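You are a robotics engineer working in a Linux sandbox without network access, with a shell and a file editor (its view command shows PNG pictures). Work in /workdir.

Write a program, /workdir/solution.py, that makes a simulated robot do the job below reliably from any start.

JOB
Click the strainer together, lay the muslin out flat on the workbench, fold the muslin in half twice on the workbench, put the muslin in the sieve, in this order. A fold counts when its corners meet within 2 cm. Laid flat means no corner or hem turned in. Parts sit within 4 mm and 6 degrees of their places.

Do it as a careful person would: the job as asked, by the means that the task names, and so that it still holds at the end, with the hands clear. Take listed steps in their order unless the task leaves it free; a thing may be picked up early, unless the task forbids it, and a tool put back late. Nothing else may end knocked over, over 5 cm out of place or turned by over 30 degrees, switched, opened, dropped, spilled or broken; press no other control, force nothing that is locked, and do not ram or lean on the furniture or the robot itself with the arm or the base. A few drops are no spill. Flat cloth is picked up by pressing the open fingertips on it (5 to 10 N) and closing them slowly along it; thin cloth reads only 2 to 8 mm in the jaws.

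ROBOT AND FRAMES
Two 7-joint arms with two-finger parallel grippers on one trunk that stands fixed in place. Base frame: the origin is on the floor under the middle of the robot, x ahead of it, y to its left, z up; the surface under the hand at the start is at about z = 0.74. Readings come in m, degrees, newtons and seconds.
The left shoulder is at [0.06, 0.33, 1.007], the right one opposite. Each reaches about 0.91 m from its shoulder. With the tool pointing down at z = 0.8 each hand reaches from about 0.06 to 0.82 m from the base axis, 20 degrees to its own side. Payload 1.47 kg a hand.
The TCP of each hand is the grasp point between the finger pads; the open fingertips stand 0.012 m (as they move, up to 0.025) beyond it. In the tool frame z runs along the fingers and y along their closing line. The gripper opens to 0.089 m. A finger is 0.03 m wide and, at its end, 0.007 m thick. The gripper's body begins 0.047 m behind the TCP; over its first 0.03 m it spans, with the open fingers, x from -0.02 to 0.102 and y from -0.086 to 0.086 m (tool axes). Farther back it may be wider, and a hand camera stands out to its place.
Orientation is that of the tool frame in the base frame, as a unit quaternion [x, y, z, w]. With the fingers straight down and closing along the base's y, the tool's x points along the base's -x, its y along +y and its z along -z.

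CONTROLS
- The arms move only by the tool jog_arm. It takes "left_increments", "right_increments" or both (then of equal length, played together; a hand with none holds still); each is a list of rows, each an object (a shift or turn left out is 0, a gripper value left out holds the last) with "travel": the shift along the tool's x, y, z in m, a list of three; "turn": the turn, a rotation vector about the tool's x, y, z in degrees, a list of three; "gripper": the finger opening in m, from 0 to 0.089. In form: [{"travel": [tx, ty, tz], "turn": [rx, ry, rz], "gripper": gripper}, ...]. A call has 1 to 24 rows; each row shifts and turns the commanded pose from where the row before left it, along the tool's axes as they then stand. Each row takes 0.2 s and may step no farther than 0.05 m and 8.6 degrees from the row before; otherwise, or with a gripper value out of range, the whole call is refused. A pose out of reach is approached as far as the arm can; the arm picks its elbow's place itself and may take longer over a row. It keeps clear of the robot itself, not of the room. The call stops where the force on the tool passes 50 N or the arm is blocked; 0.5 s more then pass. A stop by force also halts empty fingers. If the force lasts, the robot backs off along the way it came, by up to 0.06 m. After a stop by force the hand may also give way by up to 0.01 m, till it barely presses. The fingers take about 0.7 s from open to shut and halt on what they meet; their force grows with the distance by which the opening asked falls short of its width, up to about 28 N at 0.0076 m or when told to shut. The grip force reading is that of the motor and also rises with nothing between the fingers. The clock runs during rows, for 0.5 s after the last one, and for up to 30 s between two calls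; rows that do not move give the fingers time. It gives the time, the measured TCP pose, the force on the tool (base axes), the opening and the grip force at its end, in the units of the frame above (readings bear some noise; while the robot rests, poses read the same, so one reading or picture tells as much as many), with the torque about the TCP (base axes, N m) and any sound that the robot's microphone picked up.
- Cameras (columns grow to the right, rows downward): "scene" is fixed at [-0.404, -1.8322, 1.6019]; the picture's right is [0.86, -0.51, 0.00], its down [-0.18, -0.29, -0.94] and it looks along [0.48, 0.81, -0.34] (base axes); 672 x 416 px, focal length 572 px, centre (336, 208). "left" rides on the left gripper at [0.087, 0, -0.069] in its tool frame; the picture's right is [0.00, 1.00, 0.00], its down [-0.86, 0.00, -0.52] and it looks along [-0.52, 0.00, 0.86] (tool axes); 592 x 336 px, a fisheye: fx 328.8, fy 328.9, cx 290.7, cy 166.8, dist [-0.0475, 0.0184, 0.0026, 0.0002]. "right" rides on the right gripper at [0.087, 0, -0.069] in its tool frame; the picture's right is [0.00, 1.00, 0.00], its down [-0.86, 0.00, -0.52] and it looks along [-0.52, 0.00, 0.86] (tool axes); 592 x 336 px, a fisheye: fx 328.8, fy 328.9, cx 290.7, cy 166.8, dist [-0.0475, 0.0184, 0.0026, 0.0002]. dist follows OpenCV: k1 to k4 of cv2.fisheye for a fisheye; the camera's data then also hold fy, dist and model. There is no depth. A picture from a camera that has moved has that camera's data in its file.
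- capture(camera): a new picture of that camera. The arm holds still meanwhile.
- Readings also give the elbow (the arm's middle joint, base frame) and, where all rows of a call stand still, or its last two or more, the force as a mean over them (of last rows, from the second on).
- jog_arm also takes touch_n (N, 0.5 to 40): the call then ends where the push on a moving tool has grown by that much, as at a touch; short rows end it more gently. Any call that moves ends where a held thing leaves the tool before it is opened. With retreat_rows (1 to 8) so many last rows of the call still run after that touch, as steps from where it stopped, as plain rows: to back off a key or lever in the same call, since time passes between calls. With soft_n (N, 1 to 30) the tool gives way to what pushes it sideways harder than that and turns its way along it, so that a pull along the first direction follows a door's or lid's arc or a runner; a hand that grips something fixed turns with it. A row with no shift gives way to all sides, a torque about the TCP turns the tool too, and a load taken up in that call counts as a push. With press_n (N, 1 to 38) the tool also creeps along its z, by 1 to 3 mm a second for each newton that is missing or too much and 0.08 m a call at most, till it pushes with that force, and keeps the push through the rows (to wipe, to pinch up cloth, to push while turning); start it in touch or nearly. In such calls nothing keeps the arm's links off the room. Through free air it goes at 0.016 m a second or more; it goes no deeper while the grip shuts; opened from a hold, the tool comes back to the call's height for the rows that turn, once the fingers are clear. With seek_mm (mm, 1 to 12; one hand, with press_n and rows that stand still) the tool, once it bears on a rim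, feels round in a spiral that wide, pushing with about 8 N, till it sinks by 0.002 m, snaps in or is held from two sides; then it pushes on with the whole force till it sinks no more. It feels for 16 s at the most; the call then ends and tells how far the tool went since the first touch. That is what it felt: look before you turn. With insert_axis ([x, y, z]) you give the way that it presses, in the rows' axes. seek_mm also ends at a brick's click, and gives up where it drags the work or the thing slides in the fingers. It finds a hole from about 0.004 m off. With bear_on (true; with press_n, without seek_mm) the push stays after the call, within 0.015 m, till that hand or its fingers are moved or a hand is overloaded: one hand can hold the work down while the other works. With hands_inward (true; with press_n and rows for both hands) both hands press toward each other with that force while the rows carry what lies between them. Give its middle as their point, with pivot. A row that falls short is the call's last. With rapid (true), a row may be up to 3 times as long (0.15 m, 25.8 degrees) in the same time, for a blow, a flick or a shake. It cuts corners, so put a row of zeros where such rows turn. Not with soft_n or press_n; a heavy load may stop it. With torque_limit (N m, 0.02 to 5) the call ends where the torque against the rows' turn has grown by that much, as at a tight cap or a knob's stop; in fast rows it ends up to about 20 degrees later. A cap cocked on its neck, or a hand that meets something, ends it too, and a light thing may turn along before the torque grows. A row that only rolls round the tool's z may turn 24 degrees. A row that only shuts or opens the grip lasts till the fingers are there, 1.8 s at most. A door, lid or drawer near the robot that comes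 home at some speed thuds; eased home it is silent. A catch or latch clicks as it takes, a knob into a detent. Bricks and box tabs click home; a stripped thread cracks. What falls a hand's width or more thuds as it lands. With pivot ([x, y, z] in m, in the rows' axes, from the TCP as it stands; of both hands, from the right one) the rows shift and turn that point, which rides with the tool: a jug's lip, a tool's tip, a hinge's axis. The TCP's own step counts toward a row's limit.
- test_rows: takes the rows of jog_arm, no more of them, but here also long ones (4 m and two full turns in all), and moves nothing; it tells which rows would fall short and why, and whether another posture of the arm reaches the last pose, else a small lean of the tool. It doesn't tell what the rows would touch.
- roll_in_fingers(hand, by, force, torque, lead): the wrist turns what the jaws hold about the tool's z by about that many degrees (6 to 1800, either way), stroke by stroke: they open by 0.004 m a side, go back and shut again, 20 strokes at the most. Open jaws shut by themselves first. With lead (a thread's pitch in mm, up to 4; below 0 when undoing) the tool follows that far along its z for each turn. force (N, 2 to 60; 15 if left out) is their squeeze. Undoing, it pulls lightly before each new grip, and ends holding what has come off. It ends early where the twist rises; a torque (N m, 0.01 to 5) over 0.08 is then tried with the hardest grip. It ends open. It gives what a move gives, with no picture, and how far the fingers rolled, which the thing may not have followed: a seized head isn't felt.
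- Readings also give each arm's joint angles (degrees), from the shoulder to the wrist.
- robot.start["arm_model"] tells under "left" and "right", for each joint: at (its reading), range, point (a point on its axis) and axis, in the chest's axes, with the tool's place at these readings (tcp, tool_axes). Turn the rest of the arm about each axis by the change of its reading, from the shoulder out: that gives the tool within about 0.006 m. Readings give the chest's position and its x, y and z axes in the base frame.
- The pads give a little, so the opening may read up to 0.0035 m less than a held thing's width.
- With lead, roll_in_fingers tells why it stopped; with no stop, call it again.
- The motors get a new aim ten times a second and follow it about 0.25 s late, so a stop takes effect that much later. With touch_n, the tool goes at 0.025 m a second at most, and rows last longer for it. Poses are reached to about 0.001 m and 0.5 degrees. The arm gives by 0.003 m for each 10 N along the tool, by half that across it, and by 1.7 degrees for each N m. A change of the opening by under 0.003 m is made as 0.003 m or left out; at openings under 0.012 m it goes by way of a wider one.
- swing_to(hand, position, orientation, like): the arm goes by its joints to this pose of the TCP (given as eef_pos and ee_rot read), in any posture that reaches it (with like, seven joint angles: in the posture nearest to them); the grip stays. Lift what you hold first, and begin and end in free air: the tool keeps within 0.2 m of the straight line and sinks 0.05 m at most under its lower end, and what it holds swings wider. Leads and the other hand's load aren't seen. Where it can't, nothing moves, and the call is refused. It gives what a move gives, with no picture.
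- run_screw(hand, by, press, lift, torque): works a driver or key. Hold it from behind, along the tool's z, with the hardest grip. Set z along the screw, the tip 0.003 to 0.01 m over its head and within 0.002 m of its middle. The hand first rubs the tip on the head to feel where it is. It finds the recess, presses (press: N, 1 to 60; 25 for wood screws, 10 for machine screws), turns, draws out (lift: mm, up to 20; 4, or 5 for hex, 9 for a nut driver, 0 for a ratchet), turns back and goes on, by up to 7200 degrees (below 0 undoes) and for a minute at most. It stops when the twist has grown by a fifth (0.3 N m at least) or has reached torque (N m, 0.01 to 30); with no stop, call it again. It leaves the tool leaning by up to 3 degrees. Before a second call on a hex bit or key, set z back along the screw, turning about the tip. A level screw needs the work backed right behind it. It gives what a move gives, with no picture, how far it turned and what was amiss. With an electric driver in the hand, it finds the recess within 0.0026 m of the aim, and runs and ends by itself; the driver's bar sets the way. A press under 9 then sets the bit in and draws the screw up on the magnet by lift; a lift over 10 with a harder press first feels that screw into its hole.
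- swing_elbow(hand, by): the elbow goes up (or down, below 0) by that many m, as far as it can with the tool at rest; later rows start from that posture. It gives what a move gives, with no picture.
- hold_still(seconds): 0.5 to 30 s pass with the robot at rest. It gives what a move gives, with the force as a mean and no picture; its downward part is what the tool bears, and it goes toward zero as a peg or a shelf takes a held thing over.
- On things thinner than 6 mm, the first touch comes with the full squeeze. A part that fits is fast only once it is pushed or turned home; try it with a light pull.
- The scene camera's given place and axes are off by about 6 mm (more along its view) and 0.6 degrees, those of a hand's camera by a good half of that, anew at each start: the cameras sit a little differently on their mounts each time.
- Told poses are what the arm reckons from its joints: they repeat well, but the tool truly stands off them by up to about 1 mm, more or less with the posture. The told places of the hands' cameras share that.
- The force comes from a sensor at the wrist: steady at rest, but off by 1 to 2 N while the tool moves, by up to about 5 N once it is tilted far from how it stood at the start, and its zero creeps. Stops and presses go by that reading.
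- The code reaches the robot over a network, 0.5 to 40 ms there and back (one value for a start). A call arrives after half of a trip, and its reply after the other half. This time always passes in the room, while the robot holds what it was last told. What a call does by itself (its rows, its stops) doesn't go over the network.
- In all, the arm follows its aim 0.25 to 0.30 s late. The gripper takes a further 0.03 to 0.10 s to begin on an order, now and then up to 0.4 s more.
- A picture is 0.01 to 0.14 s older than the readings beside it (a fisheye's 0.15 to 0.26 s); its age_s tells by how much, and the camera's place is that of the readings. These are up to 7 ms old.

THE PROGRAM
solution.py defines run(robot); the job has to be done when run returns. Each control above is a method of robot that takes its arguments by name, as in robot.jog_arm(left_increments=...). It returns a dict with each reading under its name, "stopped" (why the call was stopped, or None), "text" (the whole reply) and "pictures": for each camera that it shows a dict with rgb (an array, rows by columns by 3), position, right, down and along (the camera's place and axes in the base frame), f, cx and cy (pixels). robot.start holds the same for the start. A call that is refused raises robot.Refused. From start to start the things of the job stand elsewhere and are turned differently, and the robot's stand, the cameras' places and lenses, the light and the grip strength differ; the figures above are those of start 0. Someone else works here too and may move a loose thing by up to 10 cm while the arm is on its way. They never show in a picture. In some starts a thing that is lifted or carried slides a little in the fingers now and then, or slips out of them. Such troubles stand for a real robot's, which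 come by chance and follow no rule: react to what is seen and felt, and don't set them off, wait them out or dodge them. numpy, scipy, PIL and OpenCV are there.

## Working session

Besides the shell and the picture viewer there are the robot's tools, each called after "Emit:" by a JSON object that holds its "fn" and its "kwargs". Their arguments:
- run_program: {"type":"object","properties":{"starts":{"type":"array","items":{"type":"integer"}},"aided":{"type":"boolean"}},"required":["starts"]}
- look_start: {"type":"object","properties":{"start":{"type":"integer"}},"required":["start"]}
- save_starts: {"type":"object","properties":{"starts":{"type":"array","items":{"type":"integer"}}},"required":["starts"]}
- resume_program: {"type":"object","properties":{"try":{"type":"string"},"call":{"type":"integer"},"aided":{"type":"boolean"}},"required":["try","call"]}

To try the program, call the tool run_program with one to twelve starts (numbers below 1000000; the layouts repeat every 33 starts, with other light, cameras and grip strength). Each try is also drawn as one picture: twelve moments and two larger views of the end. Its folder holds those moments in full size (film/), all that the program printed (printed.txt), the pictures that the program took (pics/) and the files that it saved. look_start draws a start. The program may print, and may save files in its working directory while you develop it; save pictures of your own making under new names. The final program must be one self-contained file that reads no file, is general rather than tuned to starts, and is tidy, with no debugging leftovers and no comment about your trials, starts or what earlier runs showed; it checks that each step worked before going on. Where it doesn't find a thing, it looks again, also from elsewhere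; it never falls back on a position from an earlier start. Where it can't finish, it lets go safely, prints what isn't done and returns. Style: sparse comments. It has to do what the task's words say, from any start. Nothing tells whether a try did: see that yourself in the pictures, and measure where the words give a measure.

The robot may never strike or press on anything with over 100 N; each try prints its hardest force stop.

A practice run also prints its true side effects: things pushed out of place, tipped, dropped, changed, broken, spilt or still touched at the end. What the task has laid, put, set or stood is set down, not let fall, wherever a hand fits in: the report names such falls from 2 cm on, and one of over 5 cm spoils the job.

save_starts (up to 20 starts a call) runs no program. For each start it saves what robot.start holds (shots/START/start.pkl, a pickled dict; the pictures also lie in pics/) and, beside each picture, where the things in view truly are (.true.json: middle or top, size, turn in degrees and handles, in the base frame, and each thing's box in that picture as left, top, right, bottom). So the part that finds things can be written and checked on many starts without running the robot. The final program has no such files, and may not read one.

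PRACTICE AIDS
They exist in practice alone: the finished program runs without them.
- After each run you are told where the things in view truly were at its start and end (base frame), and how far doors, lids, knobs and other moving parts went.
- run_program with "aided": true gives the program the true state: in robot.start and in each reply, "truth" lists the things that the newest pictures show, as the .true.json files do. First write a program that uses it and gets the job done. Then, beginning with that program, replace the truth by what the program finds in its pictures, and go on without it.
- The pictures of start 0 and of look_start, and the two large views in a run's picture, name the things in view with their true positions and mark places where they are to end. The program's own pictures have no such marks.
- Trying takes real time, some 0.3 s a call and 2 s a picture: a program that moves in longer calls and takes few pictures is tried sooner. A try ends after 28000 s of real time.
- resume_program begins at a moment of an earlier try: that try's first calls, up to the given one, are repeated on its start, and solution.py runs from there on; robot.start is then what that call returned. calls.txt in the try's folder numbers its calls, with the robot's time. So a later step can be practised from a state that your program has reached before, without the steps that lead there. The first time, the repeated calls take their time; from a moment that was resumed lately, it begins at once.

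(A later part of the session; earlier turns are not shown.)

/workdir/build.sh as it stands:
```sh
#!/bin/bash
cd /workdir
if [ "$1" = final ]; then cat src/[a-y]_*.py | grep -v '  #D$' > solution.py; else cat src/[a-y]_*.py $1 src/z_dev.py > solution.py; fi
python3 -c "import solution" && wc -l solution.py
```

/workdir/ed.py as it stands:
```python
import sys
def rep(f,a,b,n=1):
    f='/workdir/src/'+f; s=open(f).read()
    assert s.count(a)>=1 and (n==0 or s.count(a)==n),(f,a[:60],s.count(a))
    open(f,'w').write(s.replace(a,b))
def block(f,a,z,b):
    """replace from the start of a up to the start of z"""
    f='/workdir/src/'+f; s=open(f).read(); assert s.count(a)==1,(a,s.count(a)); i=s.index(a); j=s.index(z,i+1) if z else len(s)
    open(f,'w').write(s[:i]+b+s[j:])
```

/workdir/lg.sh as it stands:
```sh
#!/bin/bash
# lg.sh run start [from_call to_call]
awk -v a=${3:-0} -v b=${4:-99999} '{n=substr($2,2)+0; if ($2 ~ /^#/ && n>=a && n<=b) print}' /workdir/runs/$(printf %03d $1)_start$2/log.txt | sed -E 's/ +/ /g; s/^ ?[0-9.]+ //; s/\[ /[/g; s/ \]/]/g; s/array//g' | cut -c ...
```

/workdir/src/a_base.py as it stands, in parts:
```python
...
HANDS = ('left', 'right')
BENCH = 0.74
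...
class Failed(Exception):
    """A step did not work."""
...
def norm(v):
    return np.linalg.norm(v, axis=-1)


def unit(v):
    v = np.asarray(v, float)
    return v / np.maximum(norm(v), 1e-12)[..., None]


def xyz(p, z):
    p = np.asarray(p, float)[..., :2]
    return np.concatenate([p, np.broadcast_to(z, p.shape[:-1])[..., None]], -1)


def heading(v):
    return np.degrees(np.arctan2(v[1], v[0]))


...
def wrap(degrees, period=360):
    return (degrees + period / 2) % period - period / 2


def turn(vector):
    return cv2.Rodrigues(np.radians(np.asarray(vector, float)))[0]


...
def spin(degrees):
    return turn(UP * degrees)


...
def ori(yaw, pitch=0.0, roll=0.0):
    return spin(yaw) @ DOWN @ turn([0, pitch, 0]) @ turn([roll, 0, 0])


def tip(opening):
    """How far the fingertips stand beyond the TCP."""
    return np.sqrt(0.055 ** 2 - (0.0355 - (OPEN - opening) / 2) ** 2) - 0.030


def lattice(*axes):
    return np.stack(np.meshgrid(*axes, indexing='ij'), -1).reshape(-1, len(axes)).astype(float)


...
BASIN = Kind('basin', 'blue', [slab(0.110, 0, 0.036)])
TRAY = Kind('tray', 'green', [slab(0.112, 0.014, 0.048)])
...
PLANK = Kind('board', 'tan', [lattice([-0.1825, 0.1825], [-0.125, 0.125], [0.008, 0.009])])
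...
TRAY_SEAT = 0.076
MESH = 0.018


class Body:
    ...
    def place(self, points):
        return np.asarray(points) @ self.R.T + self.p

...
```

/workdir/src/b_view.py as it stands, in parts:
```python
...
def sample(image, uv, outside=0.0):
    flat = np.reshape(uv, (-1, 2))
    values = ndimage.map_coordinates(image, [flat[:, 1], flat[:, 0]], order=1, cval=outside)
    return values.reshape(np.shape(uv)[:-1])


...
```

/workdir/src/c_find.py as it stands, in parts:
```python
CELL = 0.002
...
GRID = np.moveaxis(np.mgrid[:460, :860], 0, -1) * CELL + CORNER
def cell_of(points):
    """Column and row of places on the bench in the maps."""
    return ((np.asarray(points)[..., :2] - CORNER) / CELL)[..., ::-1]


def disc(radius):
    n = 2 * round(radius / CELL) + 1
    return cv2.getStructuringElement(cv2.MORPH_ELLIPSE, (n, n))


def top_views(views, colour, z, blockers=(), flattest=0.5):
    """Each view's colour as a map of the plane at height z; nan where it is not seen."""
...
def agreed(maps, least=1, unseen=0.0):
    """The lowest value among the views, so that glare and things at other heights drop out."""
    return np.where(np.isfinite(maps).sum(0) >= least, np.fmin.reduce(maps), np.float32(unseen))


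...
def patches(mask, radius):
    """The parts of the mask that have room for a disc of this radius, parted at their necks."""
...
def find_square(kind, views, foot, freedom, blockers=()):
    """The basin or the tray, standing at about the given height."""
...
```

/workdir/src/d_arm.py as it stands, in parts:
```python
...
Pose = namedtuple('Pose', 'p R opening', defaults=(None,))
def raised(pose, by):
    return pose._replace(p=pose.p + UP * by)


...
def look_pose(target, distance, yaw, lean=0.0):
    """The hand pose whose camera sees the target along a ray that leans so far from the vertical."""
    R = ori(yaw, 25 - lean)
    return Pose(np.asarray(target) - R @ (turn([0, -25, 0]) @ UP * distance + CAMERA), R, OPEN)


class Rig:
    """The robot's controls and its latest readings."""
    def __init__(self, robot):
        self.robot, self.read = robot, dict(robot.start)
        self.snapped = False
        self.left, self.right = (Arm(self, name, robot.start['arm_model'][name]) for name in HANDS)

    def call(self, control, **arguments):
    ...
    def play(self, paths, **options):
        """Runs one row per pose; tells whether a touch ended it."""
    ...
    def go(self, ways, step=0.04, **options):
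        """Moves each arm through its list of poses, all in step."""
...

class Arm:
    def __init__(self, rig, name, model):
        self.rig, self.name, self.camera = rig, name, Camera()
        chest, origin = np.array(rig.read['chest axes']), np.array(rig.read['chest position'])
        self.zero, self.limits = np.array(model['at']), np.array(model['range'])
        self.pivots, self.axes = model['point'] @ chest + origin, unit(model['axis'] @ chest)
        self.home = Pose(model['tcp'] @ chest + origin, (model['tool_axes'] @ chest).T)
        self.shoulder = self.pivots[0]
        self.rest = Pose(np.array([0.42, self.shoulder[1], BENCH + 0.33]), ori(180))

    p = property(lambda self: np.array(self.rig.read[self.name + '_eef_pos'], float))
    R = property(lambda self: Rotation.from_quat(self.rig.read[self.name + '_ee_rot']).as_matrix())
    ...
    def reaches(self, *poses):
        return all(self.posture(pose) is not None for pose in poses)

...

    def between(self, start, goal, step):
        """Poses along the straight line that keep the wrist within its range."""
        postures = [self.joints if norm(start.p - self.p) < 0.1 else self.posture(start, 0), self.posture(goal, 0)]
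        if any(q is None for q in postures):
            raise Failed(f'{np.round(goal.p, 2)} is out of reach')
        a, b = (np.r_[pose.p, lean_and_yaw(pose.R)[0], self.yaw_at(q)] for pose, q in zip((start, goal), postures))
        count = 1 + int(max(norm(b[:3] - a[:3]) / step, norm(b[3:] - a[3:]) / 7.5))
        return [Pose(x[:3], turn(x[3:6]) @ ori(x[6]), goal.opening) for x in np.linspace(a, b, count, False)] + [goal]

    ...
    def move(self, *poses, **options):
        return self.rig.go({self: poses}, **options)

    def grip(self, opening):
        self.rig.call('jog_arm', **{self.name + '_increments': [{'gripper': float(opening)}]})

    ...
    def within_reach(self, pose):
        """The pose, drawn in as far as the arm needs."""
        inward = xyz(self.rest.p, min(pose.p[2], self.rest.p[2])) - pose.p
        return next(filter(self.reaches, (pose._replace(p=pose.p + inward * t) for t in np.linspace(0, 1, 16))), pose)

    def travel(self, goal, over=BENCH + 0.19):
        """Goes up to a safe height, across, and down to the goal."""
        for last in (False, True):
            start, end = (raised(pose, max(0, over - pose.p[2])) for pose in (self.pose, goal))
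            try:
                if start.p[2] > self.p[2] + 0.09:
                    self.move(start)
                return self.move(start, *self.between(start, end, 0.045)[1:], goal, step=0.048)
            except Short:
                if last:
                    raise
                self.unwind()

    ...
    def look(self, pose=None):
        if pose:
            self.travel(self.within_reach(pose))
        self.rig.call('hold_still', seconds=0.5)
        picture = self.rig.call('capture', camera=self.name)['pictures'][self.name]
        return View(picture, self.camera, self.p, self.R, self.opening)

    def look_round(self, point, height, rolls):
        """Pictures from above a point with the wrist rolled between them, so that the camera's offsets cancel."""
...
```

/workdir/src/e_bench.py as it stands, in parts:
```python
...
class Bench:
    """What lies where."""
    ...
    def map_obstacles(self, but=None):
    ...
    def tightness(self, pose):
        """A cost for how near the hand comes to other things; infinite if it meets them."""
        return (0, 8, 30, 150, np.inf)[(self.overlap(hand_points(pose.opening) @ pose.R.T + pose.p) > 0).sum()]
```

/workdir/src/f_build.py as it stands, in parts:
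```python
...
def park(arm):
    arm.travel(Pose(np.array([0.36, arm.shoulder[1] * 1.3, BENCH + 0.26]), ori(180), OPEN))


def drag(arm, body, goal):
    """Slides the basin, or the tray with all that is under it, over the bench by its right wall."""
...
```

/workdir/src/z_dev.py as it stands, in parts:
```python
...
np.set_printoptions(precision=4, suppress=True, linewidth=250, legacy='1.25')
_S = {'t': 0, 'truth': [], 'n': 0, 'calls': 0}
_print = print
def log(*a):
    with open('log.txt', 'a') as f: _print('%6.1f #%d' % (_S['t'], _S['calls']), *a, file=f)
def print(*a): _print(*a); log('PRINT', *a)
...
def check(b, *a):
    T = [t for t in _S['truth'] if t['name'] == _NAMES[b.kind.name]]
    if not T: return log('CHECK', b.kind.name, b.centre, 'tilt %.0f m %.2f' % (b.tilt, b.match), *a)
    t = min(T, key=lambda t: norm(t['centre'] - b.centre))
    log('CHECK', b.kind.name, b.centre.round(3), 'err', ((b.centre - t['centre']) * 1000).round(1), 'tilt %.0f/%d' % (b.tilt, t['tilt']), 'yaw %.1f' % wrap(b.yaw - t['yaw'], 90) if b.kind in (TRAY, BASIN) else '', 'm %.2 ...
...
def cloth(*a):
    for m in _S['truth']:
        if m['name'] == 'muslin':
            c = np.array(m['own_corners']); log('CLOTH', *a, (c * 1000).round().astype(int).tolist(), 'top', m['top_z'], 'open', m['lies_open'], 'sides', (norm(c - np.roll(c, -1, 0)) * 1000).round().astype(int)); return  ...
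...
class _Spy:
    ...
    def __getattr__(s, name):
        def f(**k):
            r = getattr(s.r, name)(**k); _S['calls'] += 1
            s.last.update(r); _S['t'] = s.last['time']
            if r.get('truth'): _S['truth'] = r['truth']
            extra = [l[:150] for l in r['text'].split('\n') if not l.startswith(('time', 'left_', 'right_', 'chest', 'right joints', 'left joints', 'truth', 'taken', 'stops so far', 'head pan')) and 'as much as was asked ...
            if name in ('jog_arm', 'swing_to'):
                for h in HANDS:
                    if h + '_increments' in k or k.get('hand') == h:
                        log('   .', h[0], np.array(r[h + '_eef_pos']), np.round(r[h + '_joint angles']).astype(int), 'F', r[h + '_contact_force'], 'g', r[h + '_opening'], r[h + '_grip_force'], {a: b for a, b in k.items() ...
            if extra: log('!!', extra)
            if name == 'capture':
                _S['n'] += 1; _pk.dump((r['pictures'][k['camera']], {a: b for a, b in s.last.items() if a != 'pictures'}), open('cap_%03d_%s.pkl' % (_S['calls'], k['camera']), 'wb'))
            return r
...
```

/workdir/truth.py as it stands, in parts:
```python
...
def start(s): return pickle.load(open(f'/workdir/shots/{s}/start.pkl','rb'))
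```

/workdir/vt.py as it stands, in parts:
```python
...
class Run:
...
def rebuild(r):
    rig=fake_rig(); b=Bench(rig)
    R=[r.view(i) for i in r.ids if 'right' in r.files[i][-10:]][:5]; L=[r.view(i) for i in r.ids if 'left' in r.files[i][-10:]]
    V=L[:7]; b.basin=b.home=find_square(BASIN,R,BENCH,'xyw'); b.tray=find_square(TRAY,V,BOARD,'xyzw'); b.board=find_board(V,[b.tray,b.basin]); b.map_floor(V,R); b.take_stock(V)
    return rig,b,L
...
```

```bash
cd /workdir && python3 - <<'E'
from ed import *
rep('d_arm.py','''    def between(self, start, goal, step):''','''    def between(self, start, goal, step, least=1):''')
rep('d_arm.py','''        count = 1 + int(max(norm(b[:3] - a[:3]) / step, norm(b[3:] - a[3:]) / 7.5))
''','''        count = 1 + int(max(norm(b[:3] - a[:3]) / step, norm(b[3:] - a[3:]) / 7.5, least - 1))
''')
rep('d_arm.py','''

class Arm:
''','''
    def glide(self, goals, step=0.045):
        """Moves the arms together, each wrist turning the way that its range allows."""
        count = max(len(arm.between(arm.pose, goal, step)) for arm, goal in goals.items()) - 1
        self.play({arm: arm.between(arm.pose, goal, step, count)[1:] for arm, goal in goals.items()})


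class Arm:
''')
rep('d_arm.py','''        self.left, self.right = (Arm(self, name, robot.start['arm_model'][name]) for name in HANDS)''','''        self.arms = self.left, self.right = [Arm(self, name, robot.start['arm_model'][name]) for name in HANDS]''')
rep('d_arm.py','''                return self.move(start, *self.between(start, end, 0.045)[1:], goal, step=0.048)''','''                return self.move(start, *self.between(start, self.within_reach(end), 0.045)[1:], goal, step=0.048)''')
rep('d_arm.py','''        self.rig.call('hold_still', seconds=0.5)
        picture =''','''        self.rig.call('hold_still', seconds=0.5)
        return self.picture()

    def picture(self):
        picture =''')
E
cat > src/g_cloth.py <<'E'
# ---------------------------------------------------------------- the muslin

Corner = namedtuple('Corner', 'p inward doubt')


def fingers_at(point, R, opening=0.0):
    return Pose(np.asarray(point) - R[:, 2] * tip(opening), R, opening)


class Sheet:
    """The muslin as it lies: its outline, and the least rectangle round that, with the long side first."""

    def __init__(self, mask):
        self.mask = mask
        self.area = mask.sum() * CELL ** 2
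        rim = max(cv2.findContours(np.uint8(mask), cv2.RETR_EXTERNAL, cv2.CHAIN_APPROX_NONE)[0], key=len)[:, 0]
        self.rim = xyz(GRID[rim[:, 1], rim[:, 0]], BENCH)
        centre, size, yaw = cv2.minAreaRect(np.float32(self.rim[:, :2] * 1000))
        self.p, self.size = xyz(np.array(centre) / 1000, BENCH), np.sort(size)[::-1] / 1000
        self.yaw = wrap(yaw + 90 * (size[1] > size[0]), 180)

    @property
    def box(self):
        return lattice([-0.5, 0.5], [-0.5, 0.5], [0]) * xyz(self.size, 0) @ spin(self.yaw).T + self.p

    @property
    def gaps(self):
        """How far the cloth falls short of each corner of the rectangle."""
        return norm(self.box[:, None] - self.rim).min(1)

    def corners(self):
        """The points of the outline that may be corners of the cloth."""
        shares = np.array([sample(cv2.filter2D(np.float32(self.mask), -1, disc(r) / disc(r).sum()), cell_of(self.rim))
                           for r in (0.02, 0.04, 0.07)])
        sharp = shares[:2].mean(0)
        inside, found = xyz(GRID[self.mask], BENCH), []
        for i in np.argsort(sharp):
            if sharp[i] < 0.42 and all(norm(self.rim[i] - other.p) > 0.05 for other in found):
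                near = inside[norm(inside - self.rim[i]) < 0.04]
                found.append(Corner(self.rim[i], unit(near.mean(0) - self.rim[i]), np.abs(shares[:, i] - 0.27).sum()))
        return found


class Muslin:
    """Spreads and folds the muslin in the middle of the bench, between the strainer and the board."""

    def __init__(self, rig, bench):
        self.rig, self.bench = rig, bench
        self.sides = {rig.left: 1, rig.right: -1}
        self.edge = bench.front + 0.010
        left = bench.board.place(PLANK.points)[:, 1].min() - SIDE / 2 - 0.025
        self.middle = min(max(0, bench.side + 0.385), left)

    def find_strainer(self):
        bench = self.bench
        for height in 0.24, 0.32:
            tray = find_square(TRAY, self.rig.right.look_round(bench.tray.p, height, (-85, 85)), BENCH + TRAY_SEAT, 'xyw')
            if tray:
                check(tray)  #D
                bench.tray, bench.basin = tray, Body(BASIN, xyz(tray.p, BENCH), tray.R)
                return
        raise Failed('the strainer is not found')

    def move_strainer(self, x, y):
        park(self.rig.left)
        self.find_strainer()
        goal = Body(TRAY, (x, y, BENCH + TRAY_SEAT), np.eye(3))
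        drag(self.rig.right, self.bench.tray, goal)
        self.bench.tray = goal
        self.find_strainer()
        if norm(self.bench.tray.p - goal.p) > 0.012:
            raise Failed('the strainer is not where it was put')

    def make_room(self):
        bench = self.bench
        self.move_strainer(bench.front + 0.112, np.clip(self.middle - 0.35, bench.side + 0.07, bench.side + 0.115))

    def look(self, wide=False):
        """The muslin as both hands see it from above."""
        rig, bench = self.rig, self.bench
        target = np.array([self.edge + 0.19 + 0.06 * wide, self.middle - 0.13 * wide, BENCH])
        rig.glide({arm: raised(arm.pose, max(0, BENCH + 0.19 - arm.p[2])) for arm in rig.arms})
        rig.glide({arm: arm.within_reach(look_pose(target, 0.52, 90 * side, -16)) for arm, side in self.sides.items()})
        views = [rig.left.look(), rig.right.picture()]
        seen = agreed(top_views(views, 'cloth', BENCH + 0.002, [bench.tray, bench.basin, bench.board], 0.35)) > 0.5
        seen &= (cv2.dilate(bench.floor, disc(0.004)) < BENCH + 0.002) & (GRID > [bench.front + 0.002, bench.side]).all(-1)
        found = patches(seen, 0.025)
        if not found:
            raise Failed('the muslin is not seen')
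        sheet = Sheet(max(found, key=np.sum))
        cloth('look', sheet.p[:2].round(3), sheet.size.round(3), 'yaw %.1f area %.3f' % (sheet.yaw, sheet.area / SIDE ** 2), (sheet.gaps * 1000).round())  #D
        return sheet

    def touch_down(self, poses, force):
        """Brings the open fingertips down on the cloth."""
        self.rig.glide({arm: arm.within_reach(raised(pose, 0.18)) for arm, pose in poses.items()})
        self.rig.go({arm: [raised(pose, 0.05), raised(pose, 0.012)] for arm, pose in poses.items()})
        for arm, pose in poses.items():
            arm.move(raised(pose, -0.008), step=0.002, touch_n=force)

    def pinch(self, poses):
        self.touch_down(poses, 3)
        closing = np.r_[1, 1, np.linspace(1, 0, 13), 0, 0]
        self.rig.play({arm: [arm.pose._replace(opening=pose.opening * c) for c in closing] for arm, pose in poses.items()},
                      press_n=7)
        self.check_held(poses)

    def check_held(self, arms):
        if not all(arm.holding for arm in arms):
            raise Failed('the muslin is not in the fingers')

    def slide(self, poses, shifts, by=0.0):
        """Slides the cloth over the bench under the fingertips."""
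        self.touch_down(poses, 1.5)
        count = 3 + int(max(norm(shifts).max() / 0.012, abs(by) / 5))
        self.rig.play({arm: [Pose(arm.p + shift * t, spin(by * t) @ arm.R) for t in np.linspace(0, 1, count)]
                       for arm, shift in zip(poses, np.array(shifts))}, press_n=3)
        self.rig.go({arm: [raised(arm.pose, 0.06)] for arm in poses}, step=0.02)

    def pinch_pose(self, arm, corner):
        """A cost and a pose for pinching the corner, with the hand's camera over the cloth."""
        options = []
        for twist in 0, 20, -20, 40, -40, 60, -60:
            pose = fingers_at(corner.p + corner.inward * 0.027, ori(heading(-corner.inward) + twist), 0.045)
            if arm.reaches(pose, raised(pose, 0.05)):
                options.append((self.bench.tightness(pose) / 400 + abs(twist) / 600 + corner.doubt, pose))
        return min(options, key=lambda option: option[0], default=(np.inf, None))

    def pull_out(self, sheet, corners):
        """Draws the cloth by one corner across the middle of the bench."""
        options = []
        for corner in corners:
            for arm in self.rig.arms:
                cost, pose = self.pinch_pose(arm, corner)
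                for side in 1, -1:
                    goal = np.array([self.edge + 0.22, self.middle + side * 0.15, BENCH + 0.05])
                    ahead = unit(xyz(goal - sheet.p, 0)) @ unit(corner.p - sheet.p)
                    options.append((cost - 0.15 * ahead - norm(goal - sheet.p), arm, pose, goal))
        cost, arm, pose, goal = min(options, key=lambda option: option[0])
        if cost == np.inf:
            raise Failed('no corner of the muslin can be reached')
        park(self.other(arm))
        self.pinch({arm: pose})
        arm.move(raised(arm.pose, 0.045), step=0.015)
        self.rig.glide({arm: Pose(goal, next(R for R in (arm.R, ori(180)) if arm.reaches(Pose(goal, R))))}, 0.02)
        arm.move(raised(arm.pose, -0.022), step=0.01)
        arm.grip(0.05)

    def other(self, arm):
        return self.rig.arms[arm is self.rig.left]

    def hang_and_lay(self, poses):
        """Lifts the cloth by two corners, draws it taut, and lays it down toward the robot and over the edge."""
        rig = self.rig

        def hands(x, z, lean=0):
            return {arm: fingers_at((x, self.middle + side * half, BENCH + z), turn([0, -lean, 0]) @ ori(110 * side))
                    for arm, side in self.sides.items()}

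        self.pinch(poses)
        half = 0.128
        rig.go({arm: [raised(arm.pose, 0.06)] for arm in poses}, step=0.02)
        rig.glide(hands(self.edge + 0.22, 0.16), 0.025)
        rig.glide(hands(self.edge + 0.24, 0.34), 0.025)
        half = 0.16
        taut = rig.go({arm: [pose] for arm, pose in hands(self.edge + 0.24, 0.34).items()}, step=0.0015, touch_n=2)
        half = (rig.left.p[1] - rig.right.p[1]) / 2 - 0.002
        log('taut', taut, half)  #D
        far = min(self.edge + 0.42, 0.77)
        way = [hands(far, 0.33, 24), hands(far - 0.02, 0.27, 24), hands(self.edge + 0.09, 0.05), hands(self.edge - 0.03, 0.006)]
        rig.go({arm: [poses[arm] for poses in way] for arm in rig.arms}, step=0.018)
        rig.go({arm: [arm.pose._replace(opening=0.05)] * 4 + [raised(arm.pose, 0.06)] for arm in rig.arms}, step=0.02)

    def spread_once(self, sheet):
        rig = self.rig
        self.bench.map_obstacles()
        corners = sheet.corners()
        log('corners', [((c.p[:2] * 1000).round().astype(int).tolist(), round(heading(c.inward)), round(c.doubt, 2)) for c in corners])  #D
        lefts, rights = ([self.pinch_pose(arm, corner) for corner in corners] for arm in rig.arms)
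        pairs = [(a + b + 0.1 * (1 - unit(left.p - right.p)[1]), {rig.left: left, rig.right: right})
                 for a, left in lefts for b, right in rights
                 if a + b < np.inf and 0.22 < norm(left.p - right.p) < 0.32 and left.p[1] > right.p[1] + 0.08]
        if pairs:
            self.hang_and_lay(min(pairs, key=lambda pair: pair[0])[1])
        else:
            self.pull_out(sheet, corners)


E
python3 - <<'E'
from ed import *
rep('a_base.py','MESH = 0.018\n','MESH = 0.018\nSIDE = 0.33\n')
E
cat > mkstate.py <<'E'
import sys,base64,zlib
from vt import *
out={}
for a in sys.argv[1:]:
    n,s=map(int,a.split('_')); r=Run(n,s); rig,b,L=rebuild(r)
    out[round(b.front,2),round(b.side,2)]=dict(floor=b.floor,front=b.front,side=b.side,board=(b.board.p,b.board.R),home=(b.home.p,b.home.R),cam={h:(r.cam[h].offset,r.cam[h].wood) for h in HANDS})
    print(a,b.front,b.side)
open('state.py','w').write('_STATE = %r\n'%base64.b64encode(zlib.compress(pickle.dumps(out),9))+'''
def restore(robot):
    import base64, zlib
    rig = Rig(robot); b = Bench(rig); robot.capture(camera='scene'); robot.capture(camera='right')
    w = _S['all']['workbench']; key = (w['top'][0] - 0.40, w['top'][1] - 0.75)
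    S = _pk.loads(zlib.decompress(base64.b64decode(_STATE))); s = S[min(S, key=lambda k: norm(np.subtract(k, key)))]
    b.floor, b.front, b.side, b.board, b.home = s['floor'], s['front'], s['side'], Body(PLANK, *s['board']), Body(BASIN, *s['home'])
    for a in rig.arms: a.camera.offset, a.camera.wood = s['cam'][a.name]
    t = _S['all']['mesh tray']; R = spin(wrap(t['yaw'], 90))
    b.tray, b.basin = Body(TRAY, xyz(t['centre'], BENCH + TRAY_SEAT), R), Body(BASIN, xyz(t['centre'], BENCH), R)
    return rig, b, Muslin(rig, b)
''')
E
python3 mkstate.py 38_18 38_9 38_26 && ls -la state.py && python3 - <<'E'
from ed import *
rep('z_dev.py',"'calls': 0}","'calls': 0, 'all': {}}")
rep('z_dev.py',"if r.get('truth'): _S['truth'] = r['truth']","if r.get('truth'): _S['truth'] = r['truth']; _S['all'].update({t['name']: t for t in r['truth']})")
E
sed -i 's/\$1 src\/z_dev.py/"$@" src\/z_dev.py/' build.sh
cat > x3.py <<'E'
def run(robot):
    rig, b, m = restore(robot)
    m.make_room()
    s = m.look(True)
    for i in range(2):
        m.spread_once(s); s = m.look()
E
./build.sh state.py x3.py
```

```text
38_18 0.3802747256093829 -0.49815618273864004
38_9 0.23015674495874291 -0.44761226502984675
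38_26 0.32932841682217834 -0.3981024989935876
-rw-r--r-- 1 agent agent 71184 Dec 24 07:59 state.py
1629 solution.py
```

Emit:
{"fn": "resume_program", "kwargs": {"try": "038_start18", "call": 235, "aided": true}}

```text
start 18: the program ran to its end; ended at 428 s after 31 calls; force stops 0; side effects: none; picture: runs/040_start18/film.png
truly, at the start (base frame, m): catch basin middle [0.517, -0.324, 0.758], turned -87.0 degrees; mesh tray middle [0.683, 0.333, 0.773], turned -84.0 degrees; drain plug middle [0.46, 0.353, 0.766], turned -125.0 degrees; stand leg middle [0.4, 0.287, 0.751], turned 95.0 degrees; stand leg middle [0.533, 0.351, 0.79], turned -51.0 degrees; stand leg middle [0.518, 0.294, 0.79], turned 28.0 degrees; stand leg middle [0.588, 0.066, 0.781], turned -146.0 degrees; muslin middle [0.761, -0.338, 0.759], its own corners [[0.853, -0.275, 0.741], [0.817, -0.387, 0.741], [0.768, -0.489, 0.752], [0.63, -0.271, 0.742]], 35% lying open; workbench top [0.78, 0.25, 0.74], turned -90.0 degrees; sieve top [0.683, 0.333, 0.767], turned -84.0 degrees; strainer board middle [0.623, 0.327, 0.751], turned -84.0 degrees
truly, at the end (base frame, m): catch basin middle [0.492, -0.381, 0.758], turned -90.0 degrees; mesh tray middle [0.492, -0.382, 0.84], turned -90.0 degrees; stand leg middle [0.575, -0.299, 0.787], turned -133.0 degrees; stand leg middle [0.411, -0.298, 0.787], turned -82.0 degrees; stand leg middle [0.574, -0.463, 0.787], turned -2.0 degrees; stand leg middle [0.41, -0.462, 0.787], turned -176.0 degrees; muslin middle [0.761, -0.337, 0.759], its own corners [[0.853, -0.275, 0.741], [0.817, -0.387, 0.741], [0.768, -0.489, 0.752], [0.63, -0.271, 0.742]], 35% lying open; workbench top [0.78, 0.25, 0.74], turned -90.0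 degrees; sieve top [0.492, -0.382, 0.835], turned -90.0 degrees; strainer leaflet middle [0.947, 0.083, 0.873], turned -87.0 degrees
EXC Failed('no corner of the muslin can be reached')
```

```bash
cd /workdir; ./lg.sh 40 18 | tail -40; cat src/g_cloth.py; cat x3.py
```

```text
#3 . l [0.3602 0.4296 1.0006] [-30 -32 10 140 6 72 -24] F [-0.1, 0.5, 0.6] g 0.0888 0.1 
#4 . r [0.5245 0.0265 1.0562] [2 32 53 71 -25 89 -71] F [-0.5, 0.4, 0.5] g 0.0888 0.1 
#7 . r [0.5253 0.0261 1.0567] [19 24 26 72 -10 86 91] F [-0.5, 0.3, 0.0] g 0.0888 0.1 
#9 CHECK tray [0.525 0.026 0.84] err [-0.2 0.3 0.] tilt 0/0 yaw -0.0 m 1.00
#10 . r [0.5229 -0.0847 0.9623] [2 12 28 105 -6 65 34] F [-0.4, 0.4, -0.1] g 0.0888 0.1 
#12 before drag [-0.8326 0.0289 0.] 0.8266666666666667
#13 . r [0.5226 -0.0834 0.8982] [3 16 27 110 -9 56 35] F [-0.2, 0.6, 0.4] g 0.036 0.0 
#14 . r [0.5231 -0.084 0.8715] [4 18 26 112 -10 52 36] F [-0.5, 0.2, 0.2] g 0.036 0.1 {'touch_n': 6}
#15 . r [0.5229 -0.0838 0.8713] [4 18 26 112 -10 52 36] F [-0.9, 0.4, 0.2] g 0.0051 26.5 
#16 . r [0.4957 -0.434 0.8715] [-22 3 8 130 0 47 -13] F [-1.3, 2.8, 2.3] g 0.0048 27.1 
#17 . r [0.4911 -0.4918 0.8714] [-25 6 5 127 -1 47 -20] F [-1.2, 2.8, 4.3] g 0.0048 26.0 
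#18 . r [0.491 -0.4917 0.8714] [-25 6 5 127 -1 47 -20] F [-0.5, 0.3, 0.2] g 0.036 0.1 
#19 . r [0.4906 -0.4923 0.9496] [-25 -1 4 121 0 59 -21] F [-0.6, 0.3, -0.2] g 0.036 0.0 
#20 . r [0.4925 -0.3824 1.0565] [-15 -9 8 111 1 77 -86] F [-0.4, 0.3, 0.0] g 0.0888 0.1 
#23 . r [0.4926 -0.383 1.0559] [-24 -9 16 111 2 77 83] F [-0.4, 0.6, 0.1] g 0.0888 0.2 
#25 CHECK tray [0.492 -0.382 0.84] err [-0.1 0.1 0.] tilt 0/0 yaw -0.6 m 0.91
#26 . l [0.3606 0.4292 1.0005] [-30 -32 10 140 6 72 -24] F [0.2, 0.7, 0.5] g 0.0888 0.1 
#26 . r [0.4921 -0.3831 1.0563] [-24 -9 15 111 2 77 83] F [-0.6, 0.2, 0.0] g 0.0888 0.1 
#27 . l [0.6294 0.0417 1.1234] [-2 24 23 72 29 74 -74] F [0.3, 0.7, 0.3] g 0.0888 0.1 
#27 . r [0.6354 -0.3044 1.1276] [-32 27 28 66 27 94 -88] F [-0.7, 0.4, 0.2] g 0.0888 0.0 
#28 . l [0.6402 0.0264 1.129] [-1 28 24 67 28 74 -76] F [0.0, 0.5, 0.3] g 0.0888 0.0 
#28 . r [0.6406 -0.3012 1.1308] [-32 29 30 64 27 94 -94] F [-0.6, 0.0, 0.2] g 0.0888 0.0 
#31 CLOTH look [0.743 -0.356] [0.233 0.216] yaw 5.7 area 0.330 [51. 18. 55. 28.] [[853, -275, 741], [817, -387, 741], [768, -489, 752], [630, -271, 742]] top 0.802 open 0
#31 corners [([766, -462], 137, 0.08), ([844, -264], -121, 0.05), ([858, -398], 129, 0.08), ([630, -272], -38, 0.1), ([694, -458], 66, 0.38), ([798, -390], 68, 0.6)]
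#31 Traceback (most recent call last):
#31 END wall 43 cpu 2
# ---------------------------------------------------------------- the muslin

Corner = namedtuple('Corner', 'p inward doubt')


def fingers_at(point, R, opening=0.0):
    return Pose(np.asarray(point) - R[:, 2] * tip(opening), R, opening)


class Sheet:
    """The muslin as it lies: its outline, and the least rectangle round that, with the long side first."""

    def __init__(self, mask):
        self.mask = mask
        self.area = mask.sum() * CELL ** 2
        rim = max(cv2.findContours(np.uint8(mask), cv2.RETR_EXTERNAL, cv2.CHAIN_APPROX_NONE)[0], key=len)[:, 0]
        self.rim = xyz(GRID[rim[:, 1], rim[:, 0]], BENCH)
        centre, size, yaw = cv2.minAreaRect(np.float32(self.rim[:, :2] * 1000))
        self.p, self.size = xyz(np.array(centre) / 1000, BENCH), np.sort(size)[::-1] / 1000
        self.yaw = wrap(yaw + 90 * (size[1] > size[0]), 180)

    @property
    def box(self):
        return lattice([-0.5, 0.5], [-0.5, 0.5], [0]) * xyz(self.size, 0) @ spin(self.yaw).T + self.p

    @property
    def gaps(self):
        """How far the cloth falls short of each corner of the rectangle."""
        return norm(self.box[:, None] - self.rim).min(1)

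    def corners(self):
        """The points of the outline that may be corners of the cloth."""
        shares = np.array([sample(cv2.filter2D(np.float32(self.mask), -1, disc(r) / disc(r).sum()), cell_of(self.rim))
                           for r in (0.02, 0.04, 0.07)])
        sharp = shares[:2].mean(0)
        inside, found = xyz(GRID[self.mask], BENCH), []
        for i in np.argsort(sharp):
            if sharp[i] < 0.42 and all(norm(self.rim[i] - other.p) > 0.05 for other in found):
                near = inside[norm(inside - self.rim[i]) < 0.04]
                found.append(Corner(self.rim[i], unit(near.mean(0) - self.rim[i]), np.abs(shares[:, i] - 0.27).sum()))
        return found


class Muslin:
    """Spreads and folds the muslin in the middle of the bench, between the strainer and the board."""

    def __init__(self, rig, bench):
        self.rig, self.bench = rig, bench
        self.sides = {rig.left: 1, rig.right: -1}
        self.edge = bench.front + 0.010
        left = bench.board.place(PLANK.points)[:, 1].min() - SIDE / 2 - 0.025
        self.middle = min(max(0, bench.side + 0.385), left)

    def find_strainer(self):
        bench = self.bench
        for height in 0.24, 0.32:
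            tray = find_square(TRAY, self.rig.right.look_round(bench.tray.p, height, (-85, 85)), BENCH + TRAY_SEAT, 'xyw')
            if tray:
                check(tray)  #D
                bench.tray, bench.basin = tray, Body(BASIN, xyz(tray.p, BENCH), tray.R)
                return
        raise Failed('the strainer is not found')

    def move_strainer(self, x, y):
        park(self.rig.left)
        self.find_strainer()
        goal = Body(TRAY, (x, y, BENCH + TRAY_SEAT), np.eye(3))
        drag(self.rig.right, self.bench.tray, goal)
        self.bench.tray = goal
        self.find_strainer()
        if norm(self.bench.tray.p - goal.p) > 0.012:
            raise Failed('the strainer is not where it was put')

    def make_room(self):
        bench = self.bench
        self.move_strainer(bench.front + 0.112, np.clip(self.middle - 0.35, bench.side + 0.07, bench.side + 0.115))

    def look(self, wide=False):
        """The muslin as both hands see it from above."""
        rig, bench = self.rig, self.bench
        target = np.array([self.edge + 0.19 + 0.06 * wide, self.middle - 0.13 * wide, BENCH])
        rig.glide({arm: raised(arm.pose, max(0, BENCH + 0.19 - arm.p[2])) for arm in rig.arms})
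        rig.glide({arm: arm.within_reach(look_pose(target, 0.52, 90 * side, -16)) for arm, side in self.sides.items()})
        views = [rig.left.look(), rig.right.picture()]
        seen = agreed(top_views(views, 'cloth', BENCH + 0.002, [bench.tray, bench.basin, bench.board], 0.35)) > 0.5
        seen &= (cv2.dilate(bench.floor, disc(0.004)) < BENCH + 0.002) & (GRID > [bench.front + 0.002, bench.side]).all(-1)
        found = patches(seen, 0.025)
        if not found:
            raise Failed('the muslin is not seen')
        sheet = Sheet(max(found, key=np.sum))
        cloth('look', sheet.p[:2].round(3), sheet.size.round(3), 'yaw %.1f area %.3f' % (sheet.yaw, sheet.area / SIDE ** 2), (sheet.gaps * 1000).round())  #D
        return sheet

    def touch_down(self, poses, force):
        """Brings the open fingertips down on the cloth."""
        self.rig.glide({arm: arm.within_reach(raised(pose, 0.18)) for arm, pose in poses.items()})
        self.rig.go({arm: [raised(pose, 0.05), raised(pose, 0.012)] for arm, pose in poses.items()})
        for arm, pose in poses.items():
            arm.move(raised(pose, -0.008), step=0.002, touch_n=force)

    def pinch(self, poses):
        self.touch_down(poses, 3)
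        closing = np.r_[1, 1, np.linspace(1, 0, 13), 0, 0]
        self.rig.play({arm: [arm.pose._replace(opening=pose.opening * c) for c in closing] for arm, pose in poses.items()},
                      press_n=7)
        self.check_held(poses)

    def check_held(self, arms):
        if not all(arm.holding for arm in arms):
            raise Failed('the muslin is not in the fingers')

    def slide(self, poses, shifts, by=0.0):
        """Slides the cloth over the bench under the fingertips."""
        self.touch_down(poses, 1.5)
        count = 3 + int(max(norm(shifts).max() / 0.012, abs(by) / 5))
        self.rig.play({arm: [Pose(arm.p + shift * t, spin(by * t) @ arm.R) for t in np.linspace(0, 1, count)]
                       for arm, shift in zip(poses, np.array(shifts))}, press_n=3)
        self.rig.go({arm: [raised(arm.pose, 0.06)] for arm in poses}, step=0.02)

    def pinch_pose(self, arm, corner):
        """A cost and a pose for pinching the corner, with the hand's camera over the cloth."""
        options = []
        for twist in 0, 20, -20, 40, -40, 60, -60:
            pose = fingers_at(corner.p + corner.inward * 0.027, ori(heading(-corner.inward) + twist), 0.045)
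            if arm.reaches(pose, raised(pose, 0.05)):
                options.append((self.bench.tightness(pose) / 400 + abs(twist) / 600 + corner.doubt, pose))
        return min(options, key=lambda option: option[0], default=(np.inf, None))

    def pull_out(self, sheet, corners):
        """Draws the cloth by one corner across the middle of the bench."""
        options = []
        for corner in corners:
            for arm in self.rig.arms:
                cost, pose = self.pinch_pose(arm, corner)
                for side in 1, -1:
                    goal = np.array([self.edge + 0.22, self.middle + side * 0.15, BENCH + 0.05])
                    ahead = unit(xyz(goal - sheet.p, 0)) @ unit(corner.p - sheet.p)
                    options.append((cost - 0.15 * ahead - norm(goal - sheet.p), arm, pose, goal))
        cost, arm, pose, goal = min(options, key=lambda option: option[0])
        if cost == np.inf:
            raise Failed('no corner of the muslin can be reached')
        park(self.other(arm))
        self.pinch({arm: pose})
        arm.move(raised(arm.pose, 0.045), step=0.015)
        self.rig.glide({arm: Pose(goal, next(R for R in (arm.R, ori(180)) if arm.reaches(Pose(goal, R))))}, 0.02)
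        arm.move(raised(arm.pose, -0.022), step=0.01)
        arm.grip(0.05)

    def other(self, arm):
        return self.rig.arms[arm is self.rig.left]

    def hang_and_lay(self, poses):
        """Lifts the cloth by two corners, draws it taut, and lays it down toward the robot and over the edge."""
        rig = self.rig

        def hands(x, z, lean=0):
            return {arm: fingers_at((x, self.middle + side * half, BENCH + z), turn([0, -lean, 0]) @ ori(110 * side))
                    for arm, side in self.sides.items()}

        self.pinch(poses)
        half = 0.128
        rig.go({arm: [raised(arm.pose, 0.06)] for arm in poses}, step=0.02)
        rig.glide(hands(self.edge + 0.22, 0.16), 0.025)
        rig.glide(hands(self.edge + 0.24, 0.34), 0.025)
        half = 0.16
        taut = rig.go({arm: [pose] for arm, pose in hands(self.edge + 0.24, 0.34).items()}, step=0.0015, touch_n=2)
        half = (rig.left.p[1] - rig.right.p[1]) / 2 - 0.002
        log('taut', taut, half)  #D
        far = min(self.edge + 0.42, 0.77)
        way = [hands(far, 0.33, 24), hands(far - 0.02, 0.27, 24), hands(self.edge + 0.09, 0.05), hands(self.edge - 0.03, 0.006)]
        rig.go({arm: [poses[arm] for poses in way] for arm in rig.arms}, step=0.018)
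        rig.go({arm: [arm.pose._replace(opening=0.05)] * 4 + [raised(arm.pose, 0.06)] for arm in rig.arms}, step=0.02)

    def spread_once(self, sheet):
        rig = self.rig
        self.bench.map_obstacles()
        corners = sheet.corners()
        log('corners', [((c.p[:2] * 1000).round().astype(int).tolist(), round(heading(c.inward)), round(c.doubt, 2)) for c in corners])  #D
        lefts, rights = ([self.pinch_pose(arm, corner) for corner in corners] for arm in rig.arms)
        pairs = [(a + b + 0.1 * (1 - unit(left.p - right.p)[1]), {rig.left: left, rig.right: right})
                 for a, left in lefts for b, right in rights
                 if a + b < np.inf and 0.22 < norm(left.p - right.p) < 0.32 and left.p[1] > right.p[1] + 0.08]
        if pairs:
            self.hang_and_lay(min(pairs, key=lambda pair: pair[0])[1])
        else:
            self.pull_out(sheet, corners)


def run(robot):
    rig, b, m = restore(robot)
    m.make_room()
    s = m.look(True)
    for i in range(2):
        m.spread_once(s); s = m.look()
```

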